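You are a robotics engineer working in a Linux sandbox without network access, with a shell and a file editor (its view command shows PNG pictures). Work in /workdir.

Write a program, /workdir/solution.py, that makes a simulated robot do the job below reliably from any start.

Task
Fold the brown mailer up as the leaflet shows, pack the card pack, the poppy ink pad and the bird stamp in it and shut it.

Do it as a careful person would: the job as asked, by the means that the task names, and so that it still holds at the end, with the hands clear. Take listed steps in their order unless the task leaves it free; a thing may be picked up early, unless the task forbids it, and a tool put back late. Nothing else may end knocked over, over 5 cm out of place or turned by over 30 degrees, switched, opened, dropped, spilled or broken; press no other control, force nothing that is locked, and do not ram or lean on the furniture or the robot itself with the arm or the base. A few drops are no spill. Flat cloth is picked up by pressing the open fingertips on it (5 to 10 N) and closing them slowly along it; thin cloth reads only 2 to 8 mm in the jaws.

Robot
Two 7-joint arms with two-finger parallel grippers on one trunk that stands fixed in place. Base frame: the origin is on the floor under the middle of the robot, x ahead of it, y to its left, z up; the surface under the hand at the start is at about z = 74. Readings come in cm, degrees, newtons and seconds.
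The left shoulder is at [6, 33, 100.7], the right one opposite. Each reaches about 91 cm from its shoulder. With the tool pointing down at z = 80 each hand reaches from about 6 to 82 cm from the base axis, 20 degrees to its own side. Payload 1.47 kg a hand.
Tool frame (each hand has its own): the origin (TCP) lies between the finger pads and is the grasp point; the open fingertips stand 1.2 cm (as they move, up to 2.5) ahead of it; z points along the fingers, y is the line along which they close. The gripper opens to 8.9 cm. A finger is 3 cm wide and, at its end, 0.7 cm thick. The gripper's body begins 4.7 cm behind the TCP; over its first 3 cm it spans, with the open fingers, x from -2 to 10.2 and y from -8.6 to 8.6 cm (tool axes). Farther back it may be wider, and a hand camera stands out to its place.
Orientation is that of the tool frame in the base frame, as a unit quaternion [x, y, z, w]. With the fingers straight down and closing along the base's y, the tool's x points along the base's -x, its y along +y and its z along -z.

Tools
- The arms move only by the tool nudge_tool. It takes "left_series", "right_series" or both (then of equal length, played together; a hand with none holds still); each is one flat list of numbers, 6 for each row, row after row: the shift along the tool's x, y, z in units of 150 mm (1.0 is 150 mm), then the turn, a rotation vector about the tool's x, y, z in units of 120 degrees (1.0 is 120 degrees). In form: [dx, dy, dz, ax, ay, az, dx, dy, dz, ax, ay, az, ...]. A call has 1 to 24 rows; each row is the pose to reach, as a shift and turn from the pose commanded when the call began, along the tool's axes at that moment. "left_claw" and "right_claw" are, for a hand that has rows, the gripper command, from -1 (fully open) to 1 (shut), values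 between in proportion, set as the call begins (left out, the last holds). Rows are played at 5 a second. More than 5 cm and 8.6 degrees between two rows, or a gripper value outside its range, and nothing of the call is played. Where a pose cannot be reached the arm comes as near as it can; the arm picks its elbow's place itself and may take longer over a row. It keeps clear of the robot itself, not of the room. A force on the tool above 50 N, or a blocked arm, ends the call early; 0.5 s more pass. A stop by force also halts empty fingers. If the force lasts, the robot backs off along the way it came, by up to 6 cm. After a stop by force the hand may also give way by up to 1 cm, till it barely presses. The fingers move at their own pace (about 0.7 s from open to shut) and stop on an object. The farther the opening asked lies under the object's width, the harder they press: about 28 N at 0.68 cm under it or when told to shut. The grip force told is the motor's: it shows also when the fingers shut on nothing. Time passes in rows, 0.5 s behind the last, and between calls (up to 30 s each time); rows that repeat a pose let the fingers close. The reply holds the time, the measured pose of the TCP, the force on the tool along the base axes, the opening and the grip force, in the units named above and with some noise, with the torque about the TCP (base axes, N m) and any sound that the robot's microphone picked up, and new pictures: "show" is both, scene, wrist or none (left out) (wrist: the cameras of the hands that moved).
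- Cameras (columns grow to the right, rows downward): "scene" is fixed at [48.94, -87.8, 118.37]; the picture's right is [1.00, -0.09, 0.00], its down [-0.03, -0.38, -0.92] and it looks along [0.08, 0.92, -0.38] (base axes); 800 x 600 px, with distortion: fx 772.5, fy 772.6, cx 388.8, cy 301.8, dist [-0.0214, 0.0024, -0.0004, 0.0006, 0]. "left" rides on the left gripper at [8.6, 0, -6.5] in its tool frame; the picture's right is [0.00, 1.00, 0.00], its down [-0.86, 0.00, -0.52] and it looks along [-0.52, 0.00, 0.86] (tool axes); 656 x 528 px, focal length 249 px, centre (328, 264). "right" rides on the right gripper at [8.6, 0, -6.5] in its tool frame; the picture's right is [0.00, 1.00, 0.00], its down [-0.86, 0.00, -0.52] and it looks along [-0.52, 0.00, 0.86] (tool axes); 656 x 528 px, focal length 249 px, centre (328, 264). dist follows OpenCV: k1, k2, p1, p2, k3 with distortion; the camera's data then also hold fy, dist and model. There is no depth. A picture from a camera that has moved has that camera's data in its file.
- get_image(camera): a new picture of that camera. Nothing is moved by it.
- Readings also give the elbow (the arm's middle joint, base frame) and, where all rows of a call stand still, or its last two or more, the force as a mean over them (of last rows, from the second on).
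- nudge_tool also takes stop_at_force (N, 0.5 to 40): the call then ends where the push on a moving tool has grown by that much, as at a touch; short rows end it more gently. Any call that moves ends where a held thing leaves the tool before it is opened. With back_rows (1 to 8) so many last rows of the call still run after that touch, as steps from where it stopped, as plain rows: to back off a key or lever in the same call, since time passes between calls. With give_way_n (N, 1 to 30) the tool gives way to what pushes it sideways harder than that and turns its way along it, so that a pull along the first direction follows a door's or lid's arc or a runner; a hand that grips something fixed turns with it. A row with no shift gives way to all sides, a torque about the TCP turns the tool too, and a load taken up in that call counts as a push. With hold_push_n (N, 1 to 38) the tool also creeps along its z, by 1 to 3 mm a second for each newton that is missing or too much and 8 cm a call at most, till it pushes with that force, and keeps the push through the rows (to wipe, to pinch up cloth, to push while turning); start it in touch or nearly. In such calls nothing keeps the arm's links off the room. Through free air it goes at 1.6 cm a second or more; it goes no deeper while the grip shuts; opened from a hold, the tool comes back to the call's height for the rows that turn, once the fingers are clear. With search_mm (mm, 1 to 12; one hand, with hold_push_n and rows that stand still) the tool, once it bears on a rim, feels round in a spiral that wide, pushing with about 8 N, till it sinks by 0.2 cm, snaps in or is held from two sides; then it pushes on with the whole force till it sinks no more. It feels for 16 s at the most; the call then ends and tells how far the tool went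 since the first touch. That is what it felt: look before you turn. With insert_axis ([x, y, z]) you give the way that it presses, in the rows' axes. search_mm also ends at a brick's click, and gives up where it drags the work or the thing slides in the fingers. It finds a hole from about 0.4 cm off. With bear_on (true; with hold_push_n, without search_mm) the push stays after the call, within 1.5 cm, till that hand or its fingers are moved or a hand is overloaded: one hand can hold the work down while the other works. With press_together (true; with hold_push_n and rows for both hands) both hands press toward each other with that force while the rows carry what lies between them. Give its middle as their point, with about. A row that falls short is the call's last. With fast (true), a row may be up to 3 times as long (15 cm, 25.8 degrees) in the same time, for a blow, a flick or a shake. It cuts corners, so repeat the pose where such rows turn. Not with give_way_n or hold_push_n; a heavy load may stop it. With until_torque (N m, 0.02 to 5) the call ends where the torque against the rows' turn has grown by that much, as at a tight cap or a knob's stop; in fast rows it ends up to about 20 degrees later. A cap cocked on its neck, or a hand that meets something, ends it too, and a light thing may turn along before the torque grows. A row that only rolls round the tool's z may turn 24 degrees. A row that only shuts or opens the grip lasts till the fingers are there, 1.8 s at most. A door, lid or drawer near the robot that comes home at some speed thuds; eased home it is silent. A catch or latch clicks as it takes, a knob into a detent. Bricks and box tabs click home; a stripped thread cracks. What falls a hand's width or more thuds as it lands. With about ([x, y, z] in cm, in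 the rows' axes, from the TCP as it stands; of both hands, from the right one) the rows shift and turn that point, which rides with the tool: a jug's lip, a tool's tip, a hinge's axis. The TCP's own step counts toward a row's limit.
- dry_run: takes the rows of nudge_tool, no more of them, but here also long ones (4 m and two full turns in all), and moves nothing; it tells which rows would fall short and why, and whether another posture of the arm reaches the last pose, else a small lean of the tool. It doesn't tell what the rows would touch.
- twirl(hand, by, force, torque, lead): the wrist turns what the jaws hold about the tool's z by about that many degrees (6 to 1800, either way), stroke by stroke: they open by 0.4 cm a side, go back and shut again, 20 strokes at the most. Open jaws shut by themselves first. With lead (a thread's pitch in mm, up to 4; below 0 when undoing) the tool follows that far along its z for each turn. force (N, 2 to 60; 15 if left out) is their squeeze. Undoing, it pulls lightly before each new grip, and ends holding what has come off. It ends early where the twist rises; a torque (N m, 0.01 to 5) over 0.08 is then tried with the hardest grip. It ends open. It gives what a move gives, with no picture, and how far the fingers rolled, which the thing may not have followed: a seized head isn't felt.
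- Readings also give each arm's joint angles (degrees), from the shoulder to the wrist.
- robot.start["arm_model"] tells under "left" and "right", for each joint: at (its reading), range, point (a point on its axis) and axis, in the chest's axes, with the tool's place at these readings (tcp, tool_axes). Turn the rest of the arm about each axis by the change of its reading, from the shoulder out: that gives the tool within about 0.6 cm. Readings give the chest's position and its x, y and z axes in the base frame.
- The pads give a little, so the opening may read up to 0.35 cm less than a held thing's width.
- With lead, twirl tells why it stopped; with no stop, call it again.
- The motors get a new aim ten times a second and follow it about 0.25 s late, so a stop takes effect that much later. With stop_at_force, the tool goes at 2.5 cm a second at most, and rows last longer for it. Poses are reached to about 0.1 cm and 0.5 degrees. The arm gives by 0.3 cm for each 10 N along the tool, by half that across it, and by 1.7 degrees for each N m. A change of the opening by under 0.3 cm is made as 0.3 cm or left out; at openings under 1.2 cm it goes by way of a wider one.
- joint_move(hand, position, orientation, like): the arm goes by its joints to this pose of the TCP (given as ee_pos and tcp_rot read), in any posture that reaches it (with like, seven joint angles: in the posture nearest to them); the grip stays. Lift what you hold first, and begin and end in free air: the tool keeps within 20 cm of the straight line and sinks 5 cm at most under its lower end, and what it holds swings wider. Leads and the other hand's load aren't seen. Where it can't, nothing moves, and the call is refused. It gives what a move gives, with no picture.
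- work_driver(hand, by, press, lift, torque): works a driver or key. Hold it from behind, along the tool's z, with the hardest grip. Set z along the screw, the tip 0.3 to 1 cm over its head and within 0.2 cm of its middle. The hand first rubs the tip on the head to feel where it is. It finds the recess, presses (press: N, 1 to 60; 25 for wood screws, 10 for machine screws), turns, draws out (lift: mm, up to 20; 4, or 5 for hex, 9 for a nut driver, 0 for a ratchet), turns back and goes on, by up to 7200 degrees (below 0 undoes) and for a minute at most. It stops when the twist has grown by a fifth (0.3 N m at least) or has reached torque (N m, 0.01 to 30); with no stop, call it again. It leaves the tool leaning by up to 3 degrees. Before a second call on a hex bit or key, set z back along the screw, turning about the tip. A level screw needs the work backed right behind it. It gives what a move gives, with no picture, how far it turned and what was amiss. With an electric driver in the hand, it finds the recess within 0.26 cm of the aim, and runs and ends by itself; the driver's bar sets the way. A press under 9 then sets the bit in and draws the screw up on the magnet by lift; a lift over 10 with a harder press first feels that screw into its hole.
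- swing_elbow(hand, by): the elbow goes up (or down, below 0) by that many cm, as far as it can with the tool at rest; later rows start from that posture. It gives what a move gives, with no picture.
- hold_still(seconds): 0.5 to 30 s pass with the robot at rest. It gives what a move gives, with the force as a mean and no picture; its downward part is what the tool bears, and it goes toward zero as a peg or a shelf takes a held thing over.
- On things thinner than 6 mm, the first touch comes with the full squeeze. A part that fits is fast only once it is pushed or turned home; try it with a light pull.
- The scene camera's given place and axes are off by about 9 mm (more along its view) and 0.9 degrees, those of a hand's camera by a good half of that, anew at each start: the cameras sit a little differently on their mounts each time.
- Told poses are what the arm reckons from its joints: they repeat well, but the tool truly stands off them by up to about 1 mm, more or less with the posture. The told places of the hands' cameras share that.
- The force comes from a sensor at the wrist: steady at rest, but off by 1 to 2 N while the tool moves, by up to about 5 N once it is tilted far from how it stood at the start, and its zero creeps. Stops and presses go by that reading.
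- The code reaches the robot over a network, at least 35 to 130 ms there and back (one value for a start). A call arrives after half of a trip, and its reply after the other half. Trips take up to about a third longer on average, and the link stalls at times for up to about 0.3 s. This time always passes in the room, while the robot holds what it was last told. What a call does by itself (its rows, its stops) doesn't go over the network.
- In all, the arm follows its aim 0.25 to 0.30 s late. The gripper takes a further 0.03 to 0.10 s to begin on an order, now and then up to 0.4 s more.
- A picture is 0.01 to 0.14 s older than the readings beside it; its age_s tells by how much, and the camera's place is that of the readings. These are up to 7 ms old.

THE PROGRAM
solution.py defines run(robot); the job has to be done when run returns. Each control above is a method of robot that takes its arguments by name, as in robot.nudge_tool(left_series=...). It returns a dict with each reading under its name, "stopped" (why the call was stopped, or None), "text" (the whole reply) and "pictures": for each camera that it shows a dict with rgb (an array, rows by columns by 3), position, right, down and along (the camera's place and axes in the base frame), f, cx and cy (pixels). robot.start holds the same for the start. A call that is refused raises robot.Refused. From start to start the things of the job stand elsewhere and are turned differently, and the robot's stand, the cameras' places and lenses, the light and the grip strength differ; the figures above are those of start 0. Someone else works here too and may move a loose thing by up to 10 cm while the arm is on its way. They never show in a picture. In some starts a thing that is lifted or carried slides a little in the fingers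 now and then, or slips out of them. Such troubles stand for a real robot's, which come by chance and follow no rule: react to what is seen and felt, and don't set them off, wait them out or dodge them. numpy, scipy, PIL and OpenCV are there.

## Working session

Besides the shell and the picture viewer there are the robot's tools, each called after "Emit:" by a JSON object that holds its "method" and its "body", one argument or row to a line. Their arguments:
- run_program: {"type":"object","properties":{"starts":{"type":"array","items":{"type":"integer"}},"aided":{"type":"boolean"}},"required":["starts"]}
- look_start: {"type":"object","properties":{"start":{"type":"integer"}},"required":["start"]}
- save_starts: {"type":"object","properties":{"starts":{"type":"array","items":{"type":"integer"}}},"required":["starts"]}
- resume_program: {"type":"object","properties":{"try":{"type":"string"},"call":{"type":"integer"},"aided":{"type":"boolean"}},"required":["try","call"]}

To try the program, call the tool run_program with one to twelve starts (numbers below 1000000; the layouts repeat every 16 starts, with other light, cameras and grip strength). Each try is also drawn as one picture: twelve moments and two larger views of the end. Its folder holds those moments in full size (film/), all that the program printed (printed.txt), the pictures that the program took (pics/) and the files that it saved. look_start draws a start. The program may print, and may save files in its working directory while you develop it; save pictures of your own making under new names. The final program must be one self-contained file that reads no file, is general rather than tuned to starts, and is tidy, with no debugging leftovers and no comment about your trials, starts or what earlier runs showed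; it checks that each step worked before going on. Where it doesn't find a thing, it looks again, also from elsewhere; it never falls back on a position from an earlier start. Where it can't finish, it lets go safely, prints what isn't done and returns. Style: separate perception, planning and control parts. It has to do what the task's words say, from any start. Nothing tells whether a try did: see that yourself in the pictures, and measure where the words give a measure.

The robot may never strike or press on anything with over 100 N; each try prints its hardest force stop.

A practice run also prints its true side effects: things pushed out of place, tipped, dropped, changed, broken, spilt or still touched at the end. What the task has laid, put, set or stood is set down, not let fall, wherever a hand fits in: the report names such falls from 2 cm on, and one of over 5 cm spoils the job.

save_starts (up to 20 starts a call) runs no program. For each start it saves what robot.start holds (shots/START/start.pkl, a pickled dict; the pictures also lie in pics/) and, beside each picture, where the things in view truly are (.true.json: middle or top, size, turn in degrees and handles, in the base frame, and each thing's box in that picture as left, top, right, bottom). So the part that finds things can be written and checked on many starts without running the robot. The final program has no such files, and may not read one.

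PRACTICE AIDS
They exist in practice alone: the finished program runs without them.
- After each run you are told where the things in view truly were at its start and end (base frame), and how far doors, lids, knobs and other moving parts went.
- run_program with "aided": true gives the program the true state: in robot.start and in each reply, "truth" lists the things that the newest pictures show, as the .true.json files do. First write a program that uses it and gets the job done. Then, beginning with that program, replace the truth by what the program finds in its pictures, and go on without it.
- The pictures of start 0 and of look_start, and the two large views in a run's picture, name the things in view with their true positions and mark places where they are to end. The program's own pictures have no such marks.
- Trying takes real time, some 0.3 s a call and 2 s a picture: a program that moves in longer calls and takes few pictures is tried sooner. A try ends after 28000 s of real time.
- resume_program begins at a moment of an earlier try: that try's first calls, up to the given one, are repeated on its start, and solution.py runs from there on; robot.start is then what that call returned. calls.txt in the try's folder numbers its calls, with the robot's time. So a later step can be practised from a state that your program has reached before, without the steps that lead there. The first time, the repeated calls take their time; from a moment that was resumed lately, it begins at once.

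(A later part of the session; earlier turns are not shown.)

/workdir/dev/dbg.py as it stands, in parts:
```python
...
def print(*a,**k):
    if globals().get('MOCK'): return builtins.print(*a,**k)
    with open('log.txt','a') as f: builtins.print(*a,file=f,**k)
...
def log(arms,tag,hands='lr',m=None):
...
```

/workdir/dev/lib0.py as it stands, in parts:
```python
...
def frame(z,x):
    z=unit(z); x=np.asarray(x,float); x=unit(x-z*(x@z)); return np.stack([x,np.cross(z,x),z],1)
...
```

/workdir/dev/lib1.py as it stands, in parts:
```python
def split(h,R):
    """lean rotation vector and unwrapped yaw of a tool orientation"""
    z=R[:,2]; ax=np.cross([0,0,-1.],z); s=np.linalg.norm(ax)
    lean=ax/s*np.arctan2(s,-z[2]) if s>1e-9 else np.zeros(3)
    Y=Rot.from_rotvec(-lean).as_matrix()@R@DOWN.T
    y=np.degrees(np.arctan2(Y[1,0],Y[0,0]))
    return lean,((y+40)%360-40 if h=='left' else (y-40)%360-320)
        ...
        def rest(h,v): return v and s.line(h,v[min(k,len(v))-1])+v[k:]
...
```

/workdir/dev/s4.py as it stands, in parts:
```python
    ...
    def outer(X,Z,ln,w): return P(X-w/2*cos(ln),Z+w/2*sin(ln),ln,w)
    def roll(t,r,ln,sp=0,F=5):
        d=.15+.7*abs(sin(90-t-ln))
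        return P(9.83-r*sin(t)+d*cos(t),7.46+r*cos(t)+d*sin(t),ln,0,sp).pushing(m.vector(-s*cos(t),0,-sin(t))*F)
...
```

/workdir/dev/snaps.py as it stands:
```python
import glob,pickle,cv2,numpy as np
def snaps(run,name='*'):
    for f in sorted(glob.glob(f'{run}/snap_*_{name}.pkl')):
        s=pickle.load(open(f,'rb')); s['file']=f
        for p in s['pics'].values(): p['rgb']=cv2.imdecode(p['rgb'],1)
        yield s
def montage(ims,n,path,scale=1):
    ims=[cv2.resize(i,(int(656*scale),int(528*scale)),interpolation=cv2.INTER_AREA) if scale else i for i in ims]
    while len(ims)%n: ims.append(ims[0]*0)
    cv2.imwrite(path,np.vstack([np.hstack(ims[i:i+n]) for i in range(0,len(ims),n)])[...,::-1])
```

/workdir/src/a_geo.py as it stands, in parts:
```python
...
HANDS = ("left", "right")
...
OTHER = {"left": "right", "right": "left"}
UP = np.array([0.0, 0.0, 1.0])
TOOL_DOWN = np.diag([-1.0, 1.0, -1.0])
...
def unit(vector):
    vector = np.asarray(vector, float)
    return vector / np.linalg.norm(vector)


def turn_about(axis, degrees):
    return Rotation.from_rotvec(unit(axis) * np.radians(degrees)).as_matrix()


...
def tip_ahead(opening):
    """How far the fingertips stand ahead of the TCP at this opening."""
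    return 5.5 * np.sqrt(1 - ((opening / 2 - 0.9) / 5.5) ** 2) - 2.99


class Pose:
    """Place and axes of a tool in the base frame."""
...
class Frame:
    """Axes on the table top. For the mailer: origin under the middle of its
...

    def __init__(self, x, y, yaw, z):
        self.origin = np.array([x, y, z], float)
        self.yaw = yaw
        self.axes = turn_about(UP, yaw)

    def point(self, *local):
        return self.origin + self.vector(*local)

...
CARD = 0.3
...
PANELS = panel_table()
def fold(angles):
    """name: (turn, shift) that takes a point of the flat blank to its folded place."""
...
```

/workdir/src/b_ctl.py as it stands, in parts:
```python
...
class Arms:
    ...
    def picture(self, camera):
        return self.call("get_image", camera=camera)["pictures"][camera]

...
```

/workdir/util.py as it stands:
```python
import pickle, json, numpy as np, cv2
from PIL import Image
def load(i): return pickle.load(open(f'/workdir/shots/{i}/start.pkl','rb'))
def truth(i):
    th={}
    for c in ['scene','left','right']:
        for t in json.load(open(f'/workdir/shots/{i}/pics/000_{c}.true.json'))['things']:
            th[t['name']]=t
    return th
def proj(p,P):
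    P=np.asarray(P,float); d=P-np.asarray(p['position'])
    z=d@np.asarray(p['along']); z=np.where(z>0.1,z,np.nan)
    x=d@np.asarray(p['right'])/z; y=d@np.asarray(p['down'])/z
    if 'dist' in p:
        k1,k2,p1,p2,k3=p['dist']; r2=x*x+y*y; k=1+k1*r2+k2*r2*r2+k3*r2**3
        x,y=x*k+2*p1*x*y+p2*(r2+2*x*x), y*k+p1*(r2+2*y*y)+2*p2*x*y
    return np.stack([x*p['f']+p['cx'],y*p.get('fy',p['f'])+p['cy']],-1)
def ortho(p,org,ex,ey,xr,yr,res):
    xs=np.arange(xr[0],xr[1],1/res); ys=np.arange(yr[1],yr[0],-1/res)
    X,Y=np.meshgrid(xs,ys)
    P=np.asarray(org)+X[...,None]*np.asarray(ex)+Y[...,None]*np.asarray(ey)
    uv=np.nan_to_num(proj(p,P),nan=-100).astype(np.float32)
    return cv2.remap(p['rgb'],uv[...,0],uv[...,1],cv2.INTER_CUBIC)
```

View /workdir/v/a.png

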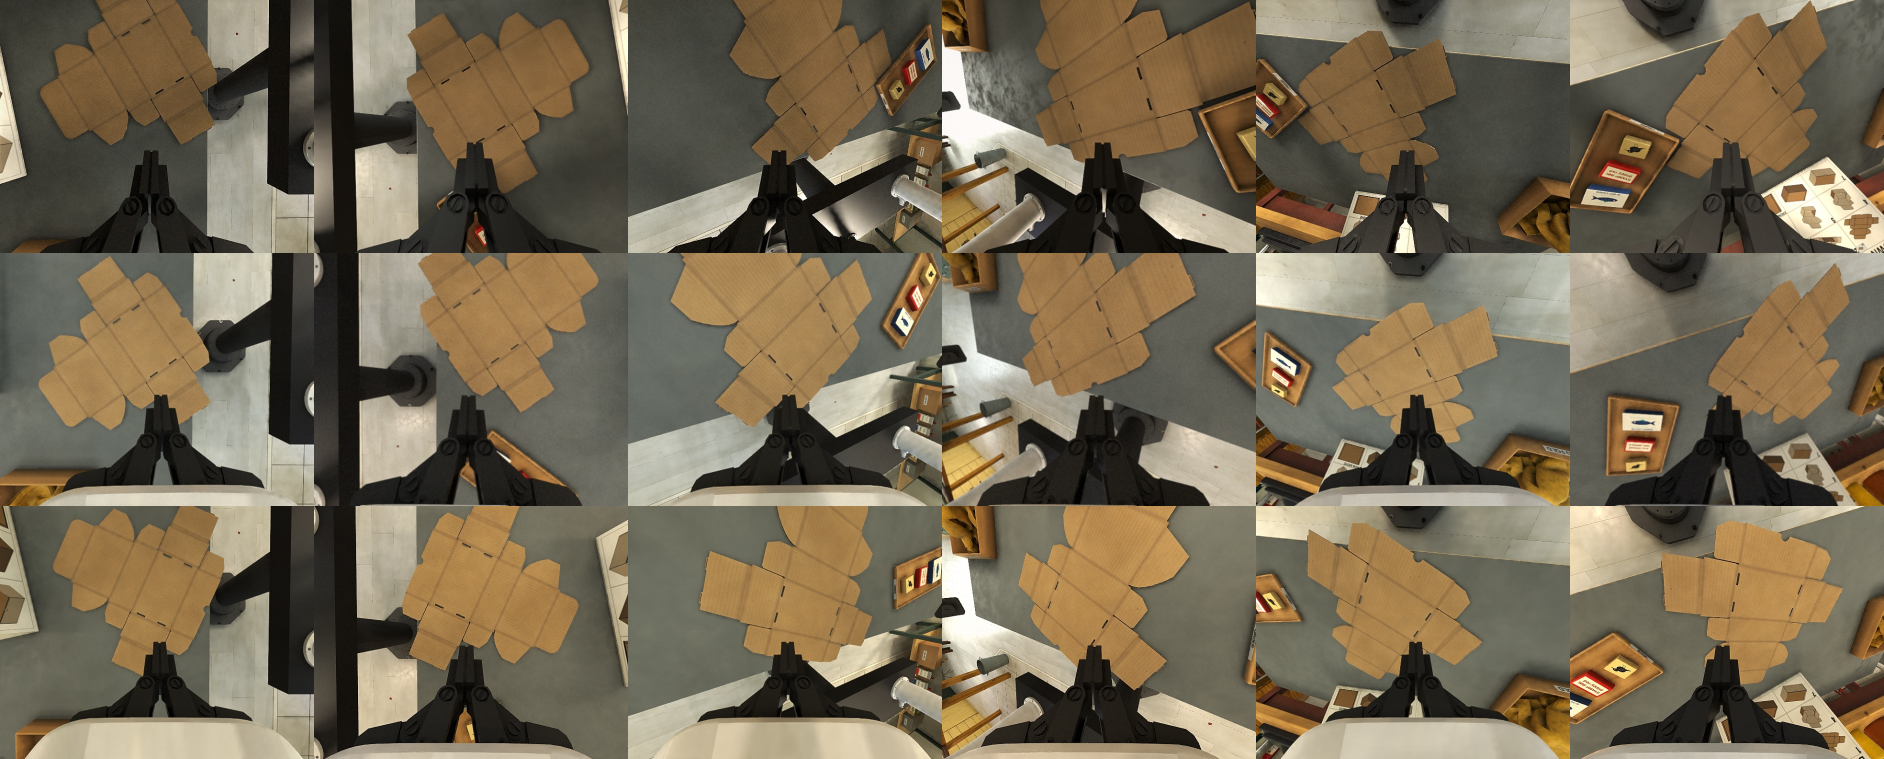

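```bash
cd /workdir && cat > /tmp/c.py <<'P'
import sys,glob; sys.path.insert(0,'dev')
from snaps import *
exec(open('src/a_geo.py').read())
from util import proj
for run in sorted(glob.glob('runs/041_*')):
    s=next(snaps(run,'survey0')); t=s['truth']['brown mailer']; m=Frame(*t['centre'][:2],t['yaw'],74); o=run[9:].ljust(8)
    for h in HANDS:
        p=s['pics'][h]; R=Rotation.from_quat(s['reply'][h+'_tcp_rot']).as_matrix()
        c=(p['position']-s['reply'][h+'_ee_pos'])@R; al=p['along']@R
        im=cv2.GaussianBlur(p['rgb'].astype(np.float32),(0,0),1)+4; u=np.log(im[...,0]/im[...,2]); v=np.log(im[...,1]**2/im[...,0]/im[...,2])
        def st(P):
            q=proj(p,np.array(P)); ok=(q[:,0]>0)&(q[:,0]<655)&(q[:,1]>0)&(q[:,1]<290); q=q[ok].astype(int)
            if not len(q): return '-'
            f=lambda a:a[q[:,1],q[:,0]]
            return f"u{np.median(f(u)):.2f} v{np.median(f(v)):.2f} L{np.median(f(im[...,1])):.0f}"
        o+=f" | {np.round(c,1)} {np.degrees(np.arctan2(-al[0],al[2])):.0f} f{p['f']:.0f} card "+st([m.point(x,y,.3) for x in range(-8,9,2) for y in range(-5,20,2)])+' tab '+st([m.point(x,y,0) for x in (-20,-18,18,20) for y in range(10,30,2)])
    print(o)
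P
python3 /tmp/c.py 2>&1 || (cp /tmp/c.py ./c_.py; python3 c_.py; rm c_.py)
python3 - <<'P'
import cv2,numpy as np
ims=[cv2.resize(cv2.imread(f'/workdir/shots/{i}/pics/000_scene.png'),(400,300),interpolation=cv2.INTER_AREA) for i in range(16)]
cv2.imwrite('/workdir/v/b.png',np.vstack([np.hstack(ims[i:i+4]) for i in range(0,16,4)]))
P
```

```text
start0   | [ 8.7  0.  -6.5] 31 f249 card u0.74 v0.20 L96 tab u0.14 v0.13 L72 | [ 8.6 -0.1 -6.5] 31 f249 card u0.76 v0.20 L106 tab u0.14 v0.12 L78
start1   | [ 8.7 -0.  -6.5] 31 f249 card u0.63 v0.25 L165 tab u0.01 v0.11 L134 | [ 8.6  0.  -6.6] 31 f249 card u0.72 v0.24 L145 tab u0.10 v0.10 L116
start12  | [ 8.6 -0.1 -6.5] 31 f249 card u0.63 v0.24 L99 tab u0.01 v0.17 L76 | [ 8.6  0.1 -6.5] 31 f249 card u0.72 v0.20 L102 tab u0.10 v0.12 L82
start13  | [ 8.7 -0.  -6.4] 31 f249 card u0.74 v0.31 L128 tab u0.14 v0.19 L92 | [ 8.6  0.  -6.6] 31 f249 card u0.75 v0.28 L139 tab u0.16 v0.15 L104
start14  | [ 8.4  0.1 -6.1] 31 f249 card u0.75 v0.24 L118 tab u0.15 v0.16 L88 | [ 8.7 -0.1 -6.5] 31 f249 card u0.71 v0.24 L118 tab u0.10 v0.16 L89
start2   | [ 8.7 -0.1 -6.5] 31 f249 card u0.72 v0.28 L134 tab u0.09 v0.18 L96 | [ 8.6  0.  -6.5] 31 f249 card u0.70 v0.26 L132 tab u0.07 v0.17 L101
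start20  | [ 8.7 -0.1 -6.5] 31 f249 card u0.69 v0.22 L116 tab u0.06 v0.11 L94 | [ 8.6  0.1 -6.6] 31 f249 card u0.70 v0.20 L113 tab u0.07 v0.11 L93
start26  | [ 8.6 -0.1 -6.5] 31 f249 card u0.78 v0.26 L126 tab u0.14 v0.16 L94 | [ 8.6  0.1 -6.5] 31 f249 card u0.81 v0.27 L136 tab u0.19 v0.14 L108
start5   | [ 8.6  0.  -6.5] 31 f249 card u0.62 v0.20 L120 tab u-0.01 v0.12 L83 | [ 8.8 -0.  -6.5] 31 f249 card u0.63 v0.20 L121 tab u0.01 v0.12 L88
start6   | [ 8.7  0.  -6.5] 31 f249 card u0.67 v0.22 L139 tab u0.03 v0.13 L108 | [ 8.6 -0.1 -6.5] 31 f249 card u0.72 v0.20 L133 tab u0.10 v0.10 L108
start8   | [ 8.7 -0.  -6.5] 31 f249 card u0.72 v0.28 L125 tab u0.10 v0.17 L101 | [ 8.6 -0.  -6.6] 31 f249 card u0.74 v0.25 L116 tab u0.11 v0.15 L96
Traceback (most recent call last):
  File "/tmp/c.py", line 6, in <module>
    s=next(snaps(run,'survey0')); t=s['truth']['brown mailer']; m=Frame(*t['centre'][:2],t['yaw'],74); o=run[9:].ljust(8)
StopIteration
start0   | [ 8.7  0.  -6.5] 31 f249 card u0.74 v0.20 L96 tab u0.14 v0.13 L72 | [ 8.6 -0.1 -6.5] 31 f249 card u0.76 v0.20 L106 tab u0.14 v0.12 L78
start1   | [ 8.7 -0.  -6.5] 31 f249 card u0.63 v0.25 L165 tab u0.01 v0.11 L134 | [ 8.6  0.  -6.6] 31 f249 card u0.72 v0.24 L145 tab u0.10 v0.10 L116
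start12  | [ 8.6 -0.1 -6.5] 31 f249 card u0.63 v0.24 L99 tab u0.01 v0.17 L76 | [ 8.6  0.1 -6.5] 31 f249 card u0.72 v0.20 L102 tab u0.10 v0.12 L82
start13  | [ 8.7 -0.  -6.4] 31 f249 card u0.74 v0.31 L128 tab u0.14 v0.19 L92 | [ 8.6  0.  -6.6] 31 f249 card u0.75 v0.28 L139 tab u0.16 v0.15 L104
start14  | [ 8.4  0.1 -6.1] 31 f249 card u0.75 v0.24 L118 tab u0.15 v0.16 L88 | [ 8.7 -0.1 -6.5] 31 f249 card u0.71 v0.24 L118 tab u0.10 v0.16 L89
start2   | [ 8.7 -0.1 -6.5] 31 f249 card u0.72 v0.28 L134 tab u0.09 v0.18 L96 | [ 8.6  0.  -6.5] 31 f249 card u0.70 v0.26 L132 tab u0.07 v0.17 L101
start20  | [ 8.7 -0.1 -6.5] 31 f249 card u0.69 v0.22 L116 tab u0.06 v0.11 L94 | [ 8.6  0.1 -6.6] 31 f249 card u0.70 v0.20 L113 tab u0.07 v0.11 L93
start26  | [ 8.6 -0.1 -6.5] 31 f249 card u0.78 v0.26 L126 tab u0.14 v0.16 L94 | [ 8.6  0.1 -6.5] 31 f249 card u0.81 v0.27 L136 tab u0.19 v0.14 L108
start5   | [ 8.6  0.  -6.5] 31 f249 card u0.62 v0.20 L120 tab u-0.01 v0.12 L83 | [ 8.8 -0.  -6.5] 31 f249 card u0.63 v0.20 L121 tab u0.01 v0.12 L88
start6   | [ 8.7  0.  -6.5] 31 f249 card u0.67 v0.22 L139 tab u0.03 v0.13 L108 | [ 8.6 -0.1 -6.5] 31 f249 card u0.72 v0.20 L133 tab u0.10 v0.10 L108
start8   | [ 8.7 -0.  -6.5] 31 f249 card u0.72 v0.28 L125 tab u0.10 v0.17 L101 | [ 8.6 -0.  -6.6] 31 f249 card u0.74 v0.25 L116 tab u0.11 v0.15 L96Traceback (most recent call last):
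  File "/workdir/c_.py", line 6, in <module>
    s=next(snaps(run,'survey0')); t=s['truth']['brown mailer']; m=Frame(*t['centre'][:2],t['yaw'],74); o=run[9:].ljust(8)
StopIteration
```

View /workdir/v/b.png

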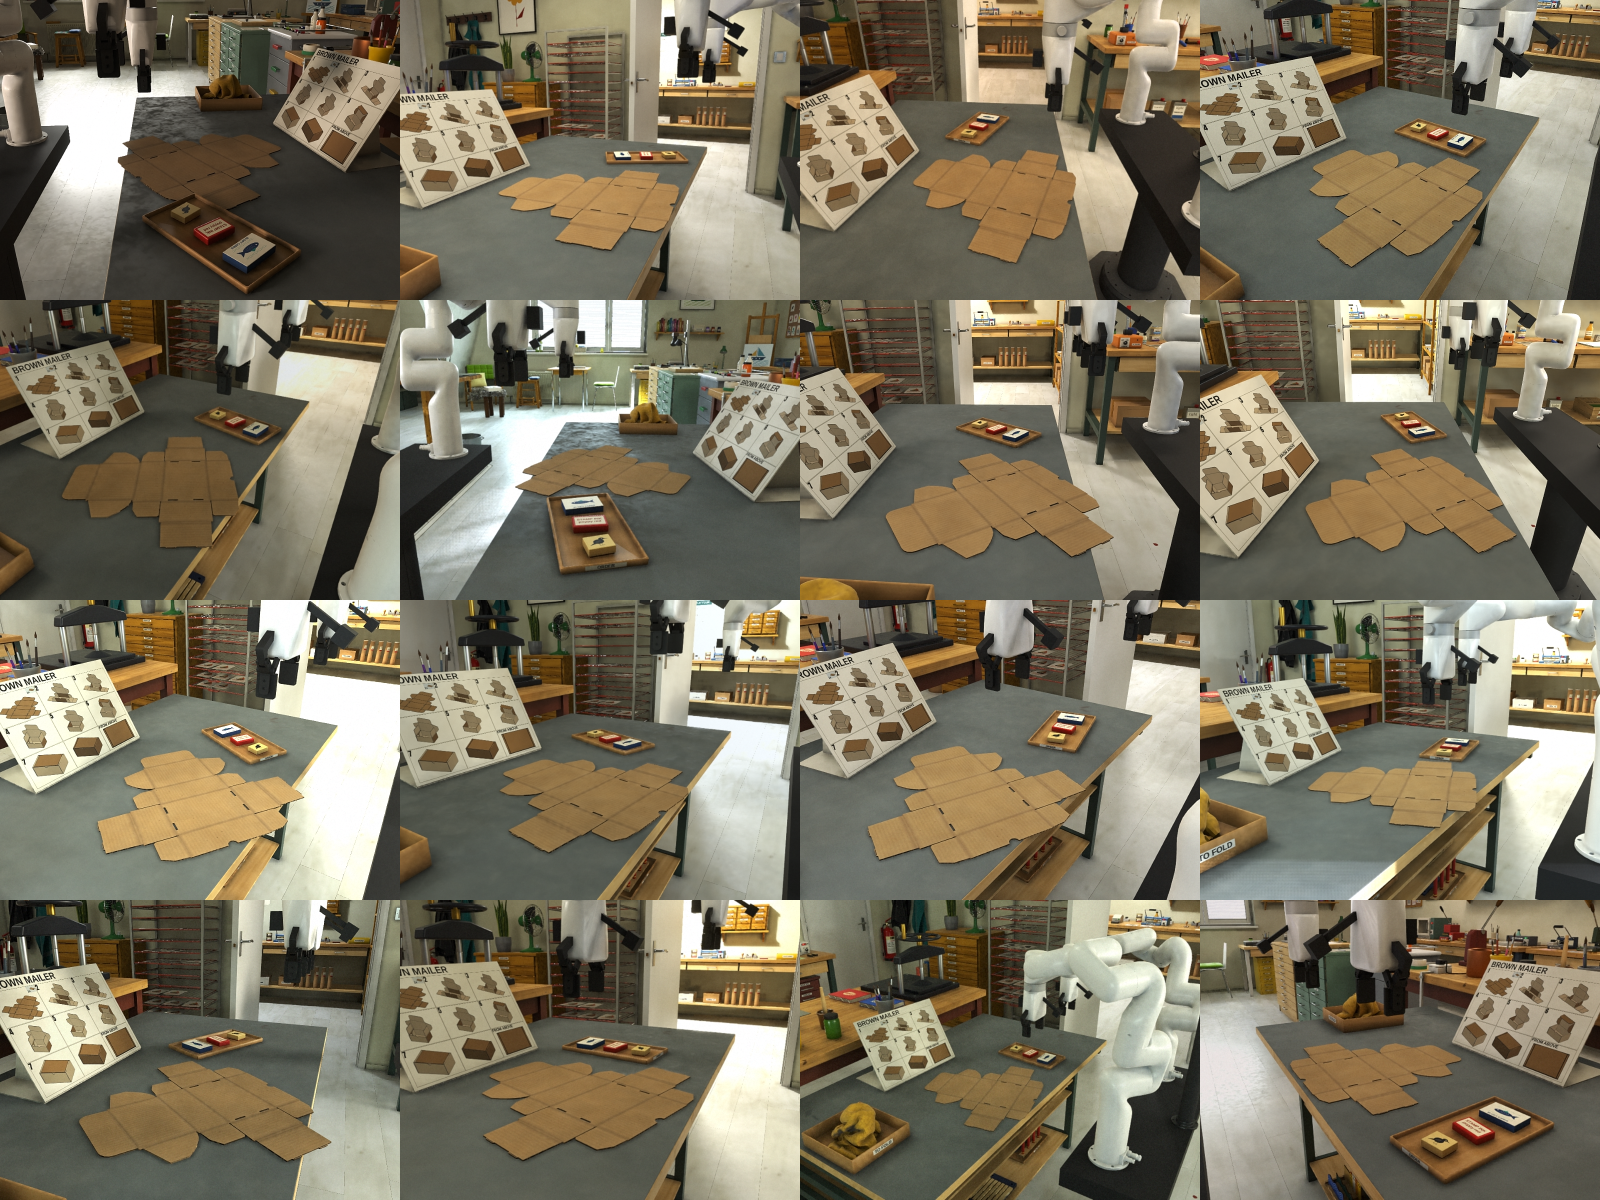

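```bash
cd /workdir && cat >> src/a_geo.py <<'P'


class Mailer:
    """Where the mailer stands and how far each of its creases is folded."""

    def __init__(self, frame, angles=None):
        self.frame = frame
        self.angles = dict.fromkeys(PANELS, 0.0) | (angles or {})

    def moved(self, x=0.0, y=0.0, yaw=0.0):
        old = self.frame
        return Mailer(Frame(old.origin[0] + x, old.origin[1] + y, old.yaw + yaw), self.angles)

    def folded(self, angles):
        return Mailer(self.frame, self.angles | angles)

    def placed(self):
        """Turns and shifts that take each panel of the flat blank into the base frame."""
        turns, shifts = zip(*fold(self.angles).values())
        return self.frame.axes @ np.array(turns), np.array(shifts) @ self.frame.axes.T + self.frame.origin
P
python3 - <<'P'
s=open('/workdir/src/a_geo.py').read()
s=s.replace("def __init__(self, x, y, yaw, z):","def __init__(self, x, y, yaw, z=TABLE):").replace('UP = np.array([0.0, 0.0, 1.0])','TABLE = 74.0\nUP = np.array([0.0, 0.0, 1.0])')
open('/workdir/src/a_geo.py','w').write(s)
P
cat > src/c_see.py <<'P'


# ======================================================================
# Perception
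# ======================================================================

NAMES = list(PANELS)
MAP_ORIGIN = np.array([-26.0, -15.0])
MAP_SCALE = 20


def panel_map():
    """The number of the panel at each spot of the flat blank, -1 beside it."""
    numbers = np.full((50 * MAP_SCALE, 52 * MAP_SCALE), -1, np.int16)
    for number, (*_, outline) in enumerate(PANELS.values()):
        cv2.fillPoly(numbers, [np.round((np.array(outline) - MAP_ORIGIN) * MAP_SCALE).astype(np.int32)], number)
    return numbers


def panel_rims(spacing=0.6):
    """Spots along the panels' rims in the flat blank: panel number, place, direction, way outward."""
    rims = []
    for number, (*_, outline) in enumerate(PANELS.values()):
        corners = np.column_stack([outline, np.full(len(outline), CARD / 2)])
        for first, second in zip(corners, np.roll(corners, -1, axis=0)):
            along = unit(second - first)
            count = int(np.linalg.norm(second - first) / spacing)
            rims += [(number, first + (second - first) * (k + 0.5) / count, along, np.cross(along, UP))
                     for k in range(count)]
    return [np.array(column) for column in zip(*rims)]


def hangs_on(name, hinge):
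    return name is not None and (name == hinge or hangs_on(PANELS[name][0], hinge))


PANEL_MAP = panel_map()
RIM_PANEL, RIM_PLACE, RIM_ALONG, RIM_OUTWARD = panel_rims()
MOVES_WITH = {hinge: np.array([hangs_on(name, hinge) for name in NAMES]) for hinge in NAMES}


def hand_outline(opening, own):
    """Corner lists, in the tool frame, of convex pieces that cover a hand."""
    def slab(x_from, x_to, y_from, y_to, z):
        return [(x, y, z) for x in (x_from, x_to) for y in (y_from, y_to)]

    tip, pad = tip_ahead(opening), opening / 2
    pieces = [slab(-2, 2.4, -5.3, 5.3, -4.5) + slab(-4.7, 4, -5.3, 5.3, -10)]
    for side in (-1, 1):
        root = slab(-1.5, 1.5, side * pad, side * (pad + 1.6), tip - 3.4)
        pieces.append(root + slab(-1.5, 1.5, side * pad, side * (pad + 0.8), tip))
        pieces.append(root + slab(-1.5, 1.5, side * pad / 2, side * (pad + 4.2), tip - 6.5))
    if not own:
        pieces.append(slab(-4.7, 4.7, -5.3, 5.3, -10) + slab(-5, 5, -5, 5, -32))
        pieces.append(slab(7, 10.5, -1.8, 1.8, -5.5) + slab(3, 11.5, -1.8, 1.8, -13))
    return [np.array(piece) for piece in pieces]


class View:
    """A hand camera's picture. mount is the camera's shift and turn from its
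    told place; hands maps each hand to its pose and opening."""

    def __init__(self, hand, picture, mount, hands):
        self.hand, self.mount = hand, mount
        self.told = Pose(picture["position"], np.column_stack([picture[key] for key in ("right", "down", "along")]))
        self.focal, self.centre = picture["f"], np.array([picture["cx"], picture["cy"]])
        self.colour = np.log(cv2.GaussianBlur(picture["rgb"].astype(np.float32), (0, 0), 0.7) + 4)
        self.warmth = self.colour[..., 0] - self.colour[..., 2]
        self.brown = np.clip((self.warmth - 0.15) / 0.5, 0, 1)
        self.light = self.colour[..., :2].mean(axis=2)
        self.update()
        hidden = np.zeros(self.light.shape, np.uint8)
        for name, (pose, opening) in hands.items():
            for piece in hand_outline(opening, own=name == hand):
                pixels, depth = self.project(piece @ pose.axes.T + pose.place)
                if depth.max() > 0:
                    cv2.fillConvexPoly(hidden, cv2.convexHull(pixels.astype(np.int32)), 1)
        self.clear = 1 - cv2.dilate(hidden, np.ones((13, 13), np.uint8)).astype(np.float32)

    def update(self):
        self.place = self.told.place + self.told.axes @ self.mount[:3]
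        self.axes = self.told.axes @ Rotation.from_rotvec(np.radians(self.mount[3:])).as_matrix()

    def project(self, points):
        local = (points - self.place) @ self.axes
        return self.centre + self.focal * local[..., :2] / np.maximum(local[..., 2:], 0.5), local[..., 2]

    def rays(self, pixels):
        """Directions through the pixels, one unit long along the camera's axis."""
        return np.concatenate([(pixels - self.centre) / self.focal, np.ones_like(pixels[..., :1])], -1) @ self.axes.T

    @staticmethod
    def read(image, pixels):
        spots = pixels.astype(np.float32).reshape(len(pixels), -1, 2)
        return cv2.remap(image, spots, None, cv2.INTER_LINEAR).reshape(pixels.shape[:-1] + image.shape[2:])


def first_hits(view, pixels, turns, shifts):
    """How deep the mailer lies behind each pixel; infinite beside it."""
    starts = np.einsum("pi,pij->pj", view.place - shifts, turns)[:, None]
    rays = view.rays(pixels) @ turns
    depth = (CARD / 2 - starts[..., 2]) / np.where(np.abs(rays[..., 2]) > 1e-6, rays[..., 2], 1e-6)
    spots = (starts[..., :2] + depth[..., None] * rays[..., :2] - MAP_ORIGIN) * MAP_SCALE
    spots = np.clip(spots + 0.5, 0, np.array(PANEL_MAP.shape[::-1]) - 1).astype(int)
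    hit = (PANEL_MAP[spots[..., 1], spots[..., 0]] == np.arange(len(turns))[:, None]) & (depth > 0)
    return np.where(hit, depth, np.inf).min(axis=0)


class Rims:
    """The rims of the mailer that a view should show, against the room (outer)
    or against card that lies farther off."""

    def __init__(self, view, mailer):
        turns, shifts = mailer.placed()
        own = turns[RIM_PANEL]
        points, along, outward = (np.einsum("nij,nj->ni", own, column) for column in (RIM_PLACE, RIM_ALONG, RIM_OUTWARD))
        points += shifts[RIM_PANEL]
        across = np.cross(along, points - view.place)
        across *= np.sign((across * outward).sum(1))[:, None] / np.linalg.norm(across, axis=1)[:, None]
        pixels, depth = view.project(points)
        normals = (across @ view.axes)[:, :2]
        stretch = np.linalg.norm(normals, axis=1)
        normals /= stretch[:, None]
        front = first_hits(view, pixels, turns, shifts)
        behind = np.min([first_hits(view, view.project(points + gap * across)[0], turns, shifts)
                         for gap in (0.3, 0.6)], axis=0)
        faces = own[:, :, 2]
        points += faces * np.sign((faces * across).sum(1))[:, None] * CARD / 2
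        pixels = view.project(points)[0]
        sight = np.abs((along * (points - view.place)).sum(1)) / np.linalg.norm(points - view.place, axis=1)
        keep = (depth > 3) & (front > depth - 0.4) & (behind > depth + 1.5) & (sight < 0.97)
        keep &= view.read(view.clear, pixels) > 0.99
        self.view = view
        self.panels, self.points, self.across = RIM_PANEL[keep], points[keep], across[keep]
        self.pixels, self.normals, self.outer = pixels[keep], normals[keep], np.isinf(behind[keep])
        self.scale = view.focal / (depth * stretch)[keep]

    def steps(self, reach):
        """How much the picture looks like each rim at whole pixels' distances from it."""
        offsets = np.arange(-reach - 2, reach + 3)
        line = self.pixels[:, None] + offsets[None, :, None] * self.normals[:, None]
        sideways = (self.normals[:, ::-1] * (1.5, -1.5))[:, None]
        brown, light = (sum(self.view.read(image, line + k * sideways) for k in (-1, 0, 1)) / 3
                        for image in (self.view.brown, self.view.light))
        brown, light = ((row[:, :-4] + row[:, 1:-3] - row[:, 3:-1] - row[:, 4:]) / 2 for row in (brown, light))
        clear = self.view.read(self.view.clear, line[:, 2:-2]) > 0.99
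        return np.where(self.outer[:, None], brown, np.abs(light) * 2) * clear

    def match(self, reach):
        """How many pixels farther out each rim is seen, and how surely (0 to 1)."""
        steps = self.steps(reach + 1)
        middle = steps[:, 1:-1]
        offsets = np.arange(-reach, reach + 1)
        peaks = np.where((middle >= steps[:, :-2]) & (middle >= steps[:, 2:]), np.minimum(middle, 0.6), 0)
        best = (peaks * (1 - 0.6 * (offsets / reach) ** 2)).argmax(axis=1)
        before, top, after = (steps[np.arange(len(best)), best + k] for k in range(3))
        finer = np.clip((after - before) / np.maximum(4 * top - 2 * before - 2 * after, 1e-6), -0.5, 0.5)
        sure = np.clip((peaks[np.arange(len(best)), best] - 0.1) / 0.4, 0, 1)
        return offsets[best] + finer, sure

    def slopes(self, mailer, hinges):
        """Pixels that each rim moves outward per cm or degree of the mailer's x, y
        and yaw, of the hinges, and of the camera's mount."""
        def turning(axis, pivot):
            return np.radians((np.cross(axis, self.points - pivot) * self.across).sum(1))

        turns, shifts = mailer.placed()
        columns = [self.across[:, 0], self.across[:, 1], turning(UP, mailer.frame.origin)]
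        for name in hinges:
            number, (_, hinge, axis, _) = NAMES.index(name), PANELS[name]
            pivot = turns[number] @ (*hinge, CARD / 2) + shifts[number]
            columns.append(turning(turns[number] @ (*axis, 0), pivot) * MOVES_WITH[name][self.panels])
        columns += [-self.across @ axis for axis in self.view.axes.T]
        columns += [-turning(axis, self.view.place) for axis in self.view.axes.T]
        return np.column_stack(columns) * self.scale[:, None]


def search_place(views, mailer, reach, swing):
    """The mailer, moved and turned to where its outline best parts brown from the rest."""
    for step, turn_step in ((2.0, 6.0), (0.7, 2.0)):
        shifts = np.mgrid[-reach:reach + 0.1:step, -reach:reach + 0.1:step, 0:1].reshape(3, -1).T
        yaws = np.arange(-swing, swing + 0.1, turn_step)
        scores = np.zeros((len(yaws), len(shifts)))
        for view in views:
            rims = Rims(view, mailer)
            points, across = rims.points[rims.outer][::3], rims.across[rims.outer][::3]
            pairs = np.array([points - step * across, points + step * across]) - mailer.frame.origin
            for number, yaw in enumerate(yaws if len(points) else []):
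                pixels, _ = view.project(pairs @ turn_about(UP, yaw).T + mailer.frame.origin + shifts[:, None, None])
                brown, clear = view.read(view.brown, pixels), view.read(view.clear, pixels)
                scores[number] += ((brown[:, 0] - brown[:, 1]) * clear.prod(axis=1)).sum(axis=1)
        best_yaw, best_shift = np.unravel_index(scores.argmax(), scores.shape)
        mailer = mailer.moved(*shifts[best_shift, :2], yaws[best_yaw])
        reach, swing = 1.4 * step, turn_step
    return mailer


def fit_mailer(views, mailer, doubts, reaches=(14, 10, 7, 5, 4, 3, 3), calibrate=False):
    """Fits the mailer's place, the hinges in doubts (name: degrees of doubt) and, if
    asked, the cameras' mounts to the rims in the views."""
    hinges = list(doubts)
    size = 3 + len(hinges)
    prior = np.array([2, 2, 6, *doubts.values()] + ([0.5] * 3 + [0.6] * 3) * 2, float) ** -2
    gone = np.zeros(size + 12)
    free = size + 12 * calibrate
    for reach in reaches:
        normal, pull = np.diag(prior), -prior * gone
        for view in views:
            rims = Rims(view, mailer)
            if not len(rims.points):
                continue
            offsets, sure = rims.match(reach)
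            weights = 0.25 * sure * np.where(rims.outer, 1, 0.5) / (1 + (offsets / (0.4 * reach)) ** 2)
            slopes = rims.slopes(mailer, hinges)
            used = np.r_[:size, size + 6 * HANDS.index(view.hand) + np.arange(6)]
            normal[np.ix_(used, used)] += slopes.T @ (slopes * weights[:, None])
            pull[used] += slopes.T @ (weights * offsets)
        change = np.zeros_like(gone)
        change[:free] = np.linalg.solve(normal[:free, :free], pull[:free])
        gone += change
        mailer = mailer.moved(*change[:3]).folded({name: mailer.angles[name] + more
                                                   for name, more in zip(hinges, change[3:])})
        for hand, mount in {view.hand: view.mount for view in views}.items():
            mount += change[size + 6 * HANDS.index(hand):][:6]
        for view in views:
            view.update()
    return mailer


def agreement(views, mailer):
    """The share of the mailer's outline that the views show where it should be."""
    found = []
    for view in views:
        rims = Rims(view, mailer)
        if len(rims.points):
            found += list(rims.steps(3).max(axis=1)[rims.outer] > 0.3)
    return sum(found) / max(len(found), 40)
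P
cat > dev/vis.py <<'P'
import sys,glob,time; sys.path.insert(0,'/workdir/dev')
from snaps import *
import os
for f in os.environ.get('SRC','a_geo c_see').split(): exec(open(f'/workdir/src/{f}.py').read())
def views_of(s,mounts,cams=HANDS):
    r=s['reply']; hands={h:(Pose(r[h+'_ee_pos'],Rotation.from_quat(r[h+'_tcp_rot']).as_matrix()),r[h+'_width']) for h in HANDS}
    return [View(h,s['pics'][h],mounts[h],hands) for h in cams if h in s['pics']]
def true_mailer(s):
    T=s['truth']; t=T['brown mailer']
    return Mailer(Frame(*t['centre'][:2],t['yaw']),{k:v['now'] for k,v in T.items() if 'now' in v and k in PANELS})
def overlay(view,m,z=2,reach=4):
    im=np.exp(view.colour)-4; im=np.clip(255*(np.clip(im,0,255)/255)**.8,0,255); im[view.clear<.5]=im[view.clear<.5]*.7+(0,0,50)
    im=cv2.resize(im.astype(np.uint8),None,fx=z,fy=z,interpolation=cv2.INTER_CUBIC); r=Rims(view,m)
    if len(r.points):
        off,sure=r.match(reach)
        for p,o,su in zip(r.pixels,r.outer,sure): cv2.circle(im,tuple(np.round((p+.5)*z-.5).astype(int).tolist()),1 if z<2 else 2,((0,255,0) if o else (0,255,255)) if su>.3 else (255,0,0) if o else (255,0,255),-1)
    return im
def err(m,t): return np.r_[t.frame.local(m.frame.origin)[:2],(m.frame.yaw-t.frame.yaw+180)%360-180]
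P
cat > dev/t1.py <<'P'
exec(open('/workdir/dev/vis.py').read())
for run in sorted(glob.glob('runs/041_*')):
    S=list(snaps(run,'survey*'))
    if not S: continue
    mounts={h:np.zeros(6) for h in HANDS}; t0=time.time()
    V=[v for s in S for v in views_of(s,mounts)]; T=true_mailer(S[0]); t1=time.time()
    m=search_place(V[:2],Mailer(Frame(55,15,-90)),22,180); t2=time.time(); e0=err(m,T)
    m=fit_mailer(V,m,{},(20,14,10,7,5,4,3,3),True); t3=time.time()
    o=f"{run[9:]:8s} {t1-t0:.1f} {t2-t1:.1f} {t3-t2:.1f} {e0.round(1)} {err(m,T).round(2)} {agreement(V,m):.2f} {mounts['left'].round(1)} {mounts['right'].round(1)}"
    for s in snaps(run,'drag'):
        W=views_of(s,mounts); T2=true_mailer(s); m2=fit_mailer(W,search_place(W,Mailer(Frame(48,25,-90)),12,24),{}); o+=f" {err(m2,T2).round(2)}"
    print(o)
    if run.endswith('start6'): cv2.imwrite('v/a.png',np.hstack([overlay(V[0],m,1.5),overlay(V[3],m,1.5)])[...,::-1])
P
python3 dev/t1.py
```

```text
start0   0.1 0.5 0.2 [0.2 1.3 0. ] [-0.13 -0.14 -0.33] 0.99 [ 0.5 -0.6  0.8  0.   0.3  0.4] [-0.4  0.4  2.   0.3  0.4  0.7] [-0.08 -0.22 -1.2 ] [-0.08 -0.16 -1.03]
start1   0.1 0.5 0.2 [ 0.1 -0.2  1. ] [ 0.02 -0.05  0.27] 0.99 [ 0.1  0.3  0.8  0.8  0.4 -0.5] [ 0.2  0.2  0.7 -0.5  0.8 -0.3] [ 0.09 -0.06 -0.06] [ 0.01 -0.02 -0.33]
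start12  0.0 0.5 0.2 [-0.3  0.2 -1. ] [ 0.11 -0.03 -0.66] 0.99 [ 0.4 -0.5 -1.2 -0.1  0.3  0.4] [ 0.3  0.1  0.1  0.3 -0.1  0.1] [ 0.06  0.05 -0.24] [ 0.03  0.01 -0.42]
start13  0.0 0.5 0.2 [0.5 0.1 1. ] [ 0.03  0.09 -0.26] 0.99 [ 0.4  0.5  0.4  0.6 -0.   0.5] [ 0.1 -0.2  0.  -0.4 -0.4  0.3] [ 0.07 -0.02 -0.17] [ 0.04 -0.01 -0.26]
start14  0.1 0.5 0.2 [-0.5  0.3  0. ] [-0.05 -0.15 -0.13] 0.99 [ 0.4 -0.4 -1.5 -0.1  0.   0.2] [-0.4  0.6  0.   0.  -0.3 -0.2] [-0.05 -0.27 -0.73] [ 0.01 -0.24 -0.04]
start2   0.0 0.4 0.2 [ 0.8 -0.6  0. ] [0.05 0.01 0.5 ] 0.99 [-0.   0.3  1.8  0.1 -0.4  0.2] [ 0.4 -0.1 -0.4  0.1  0.4 -0.2] [0.   0.04 0.02] [0.06 0.04 0.04]
start20  0.0 0.4 0.2 [0.4 0.3 0. ] [ 0.13 -0.08 -0.42] 1.00 [ 0.2  0.1  0.3  0.3 -0.5  0.4] [-0.5 -0.1  0.   0.1  0.1 -0.1] [ 0.11 -0.01  0.07] [ 0.08 -0.01  0.16]
start26  0.0 0.4 0.2 [ 0.8 -0.3  0. ] [-0.1   0.02 -0.05] 0.99 [-0.1  0.8 -0.3 -0.  -0.2 -0.3] [ 0.4  0.3  0.8 -0.1  0.1 -0.4] [-0.13 -0.03  0.11] [-0.08 -0.03  0.56]
start5   0.0 0.4 0.2 [-0.  -0.1  0. ] [-0.01 -0.03  0.22] 0.99 [ 0.8 -0.3  0.1  0.5 -0.5 -0.1] [ 0.8 -0.2 -0.1 -0.3 -0.2 -0.1] [-0.1  -0.09 -0.37] [ 0.   -0.07  0.38]
start6   0.0 0.4 0.2 [-0.1 -0.2  1. ] [-0.02 -0.04 -0.35] 0.99 [-0.2  0.1  0.  -0.   0.   0.4] [ 0.2  0.3  1.   0.3 -0.3 -0.2] [ 0.06 -0.16  0.25] [ 0.12  0.11 -0.36]
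start8   0.0 0.4 0.2 [ 0.6 -0.1  1. ] [ 0.1   0.   -0.22] 1.00 [0.2 0.3 0.9 0.2 0.4 0.1] [-0.1  0.2 -0.2 -0.1  0.6  0.7] [ 0.21 -0.06 -0.32] [ 0.16 -0.05 -0.16]
```

View /workdir/v/a.png

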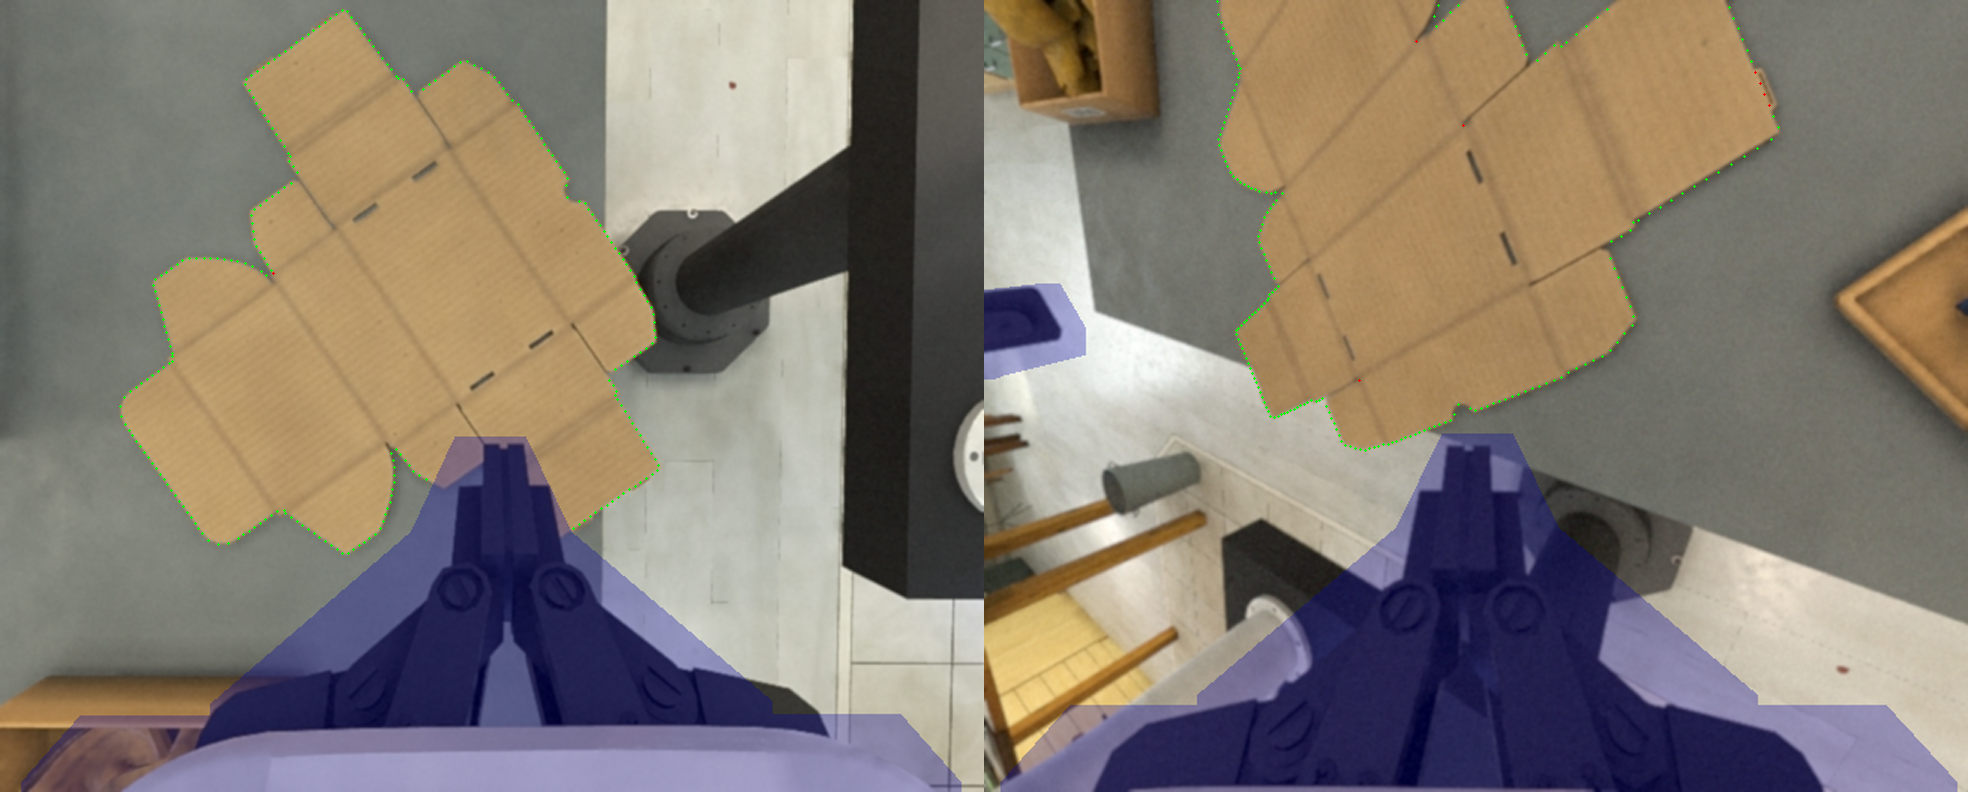

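```bash
cd /workdir
cat > dev/t2.py <<'P'
exec(open('/workdir/dev/vis.py').read())
ims=[]
for run in sorted(glob.glob('runs/041_*'))[:6]:
    S=list(snaps(run,'survey*'))
    mounts={h:np.zeros(6) for h in HANDS}
    V=[v for s in S for v in views_of(s,mounts)]
    m=fit_mailer(V,search_place(V[:2],Mailer(Frame(55,15,-90)),22,180),{},(20,14,10,7,5,4,3,3),True)
    t=S[2]['truth']['poppy ink pad']; g=Frame(*t['centre'][:2],t['yaw'],76); v=V[5]
    X,Y=np.meshgrid(np.arange(-8,8,.05),np.arange(14,-14,-.05)); P=g.origin+X[...,None]*g.axes[:,0]+Y[...,None]*g.axes[:,1]
    ims.append(np.clip(np.exp(v.read(v.colour,v.project(P)[0]))-4,0,255).astype(np.uint8))
cv2.imwrite('v/a.png',np.hstack(ims)[...,::-1])
P
python3 dev/t2.py; ls runs/038*/pics | head -30; cat runs/038*/log.txt | cut -c1-220
```

```text
184_left.json
184_left.png
185_scene.json
185_scene.png
186_right.json
186_right.png
189_left.json
189_left.png
191_left.json
191_left.png
194_scene.json
194_scene.png
199_right.json
199_right.png
201_right.json
201_right.png
203_scene.json
203_scene.png
212_right.json
212_right.png
213_scene.json
213_scene.png
222_right.json
222_right.png
223_scene.json
223_scene.png
232_right.json
232_right.png
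233_scene.json
233_scene.png
press #5 t246 |l[-9.4 -0.5 7.7] F[-0.1 -4.4 18.4] | ri=100 ro=90 rfe=90 rt=81 rbe=90 F=87 B=86 rw=5 lt=86 li=93 lo=90 lfe=90 lbe=90 c=(47.7,24.7,74.1,-91.0,0) <heard: click, click>
off #7 t247 |l[-9.5 -0.5 10.0] F[0.2 0.0 -0.2] | c=(47.7,24.7,74.2,-91.0,0)
slid #10 t250 |l[-25.6 -4.0 18.0] F[0.2 -0.0 -0.1] |r[9.5 -0.6 1.6] F[-1.4 0.4 3.4] w0.94 | c=(50.0,15.1,74.2,-90.0,0)
press #15 t255 |r[9.5 -0.5 7.6] F[4.1 -4.6 17.1] | ri=94 rt=86 c=(50.0,15.1,74.1,-90.0,0)
off #17 t256 |r[9.6 -0.4 9.7] F[-0.4 0.1 0.0] | c=(49.9,15.0,74.1,-90.0,0)
grip #22 t265 |r[31.4 20.5 0.4] F[0.0 0.9 2.8] w5.54 | 
19.4
over #23 t270 |r[0.1 0.2 1.0] F[-0.0 -0.4 -0.7] w5.54 | 
True
down #24 t272 |r[0.1 0.2 0.4] F[0.2 0.1 0.0] w5.54 | c=(50.0,15.1,74.1,-90.0,0) <stopped in row 5 (right hand): the force on the tool changed by as much as was asked; the commanded pose now l>
card pack {'name': 'card pack', 'centre': [50.2, 15.0, 75.1], 'size': [8.5, 5.5, 1.6], 'yaw': 0.0, 'tilt': 0, 'foot_top_z': [74.3, 75.9]}
grip #31 t281 |r[32.7 11.3 0.8] F[-0.1 -0.3 0.6] w4.6 | 
19.0
over #32 t286 |r[0.2 0.3 3.1] F[-0.0 -0.1 -0.7] w4.6 | 
True
down #33 t288 |r[0.1 0.3 2.2] F[-0.3 0.0 0.5] w4.6 |  <stopped in row 5 (right hand): the force on the tool changed by as much as was asked; the commanded pose now l>
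poppy ink pad {'name': 'poppy ink pad', 'centre': [50.3, 15.0, 76.7], 'size': [7.0, 4.6, 1.6], 'yaw': 0.0, 'tilt': 0, 'foot_top_z': [75.9, 77.5]}
grip #40 t297 |r[33.8 2.9 0.8] F[0.1 -0.3 0.3] w4.21 | 
18.9
over #41 t302 |r[0.1 0.2 4.7] F[0.2 -0.3 -0.7] w4.21 | 
True
down #42 t304 |r[0.1 0.3 3.9] F[-0.2 -0.2 0.6] w4.21 |  <stopped in row 5 (right hand): the force on the tool changed by as much as was asked; the commanded pose now l>
bird stamp {'name': 'bird stamp', 'centre': [50.2, 15.0, 78.4], 'size': [5.0, 4.2, 1.8], 'yaw': 0.0, 'tilt': 0, 'foot_top_z': [77.5, 79.3]}
end #48 t307 |l[-25.6 -4.0 18.0] F[0.2 -0.2 -0.4] |r[18.1 -2.0 14.1] F[0.0 0.1 0.1] w5.11 | 
```

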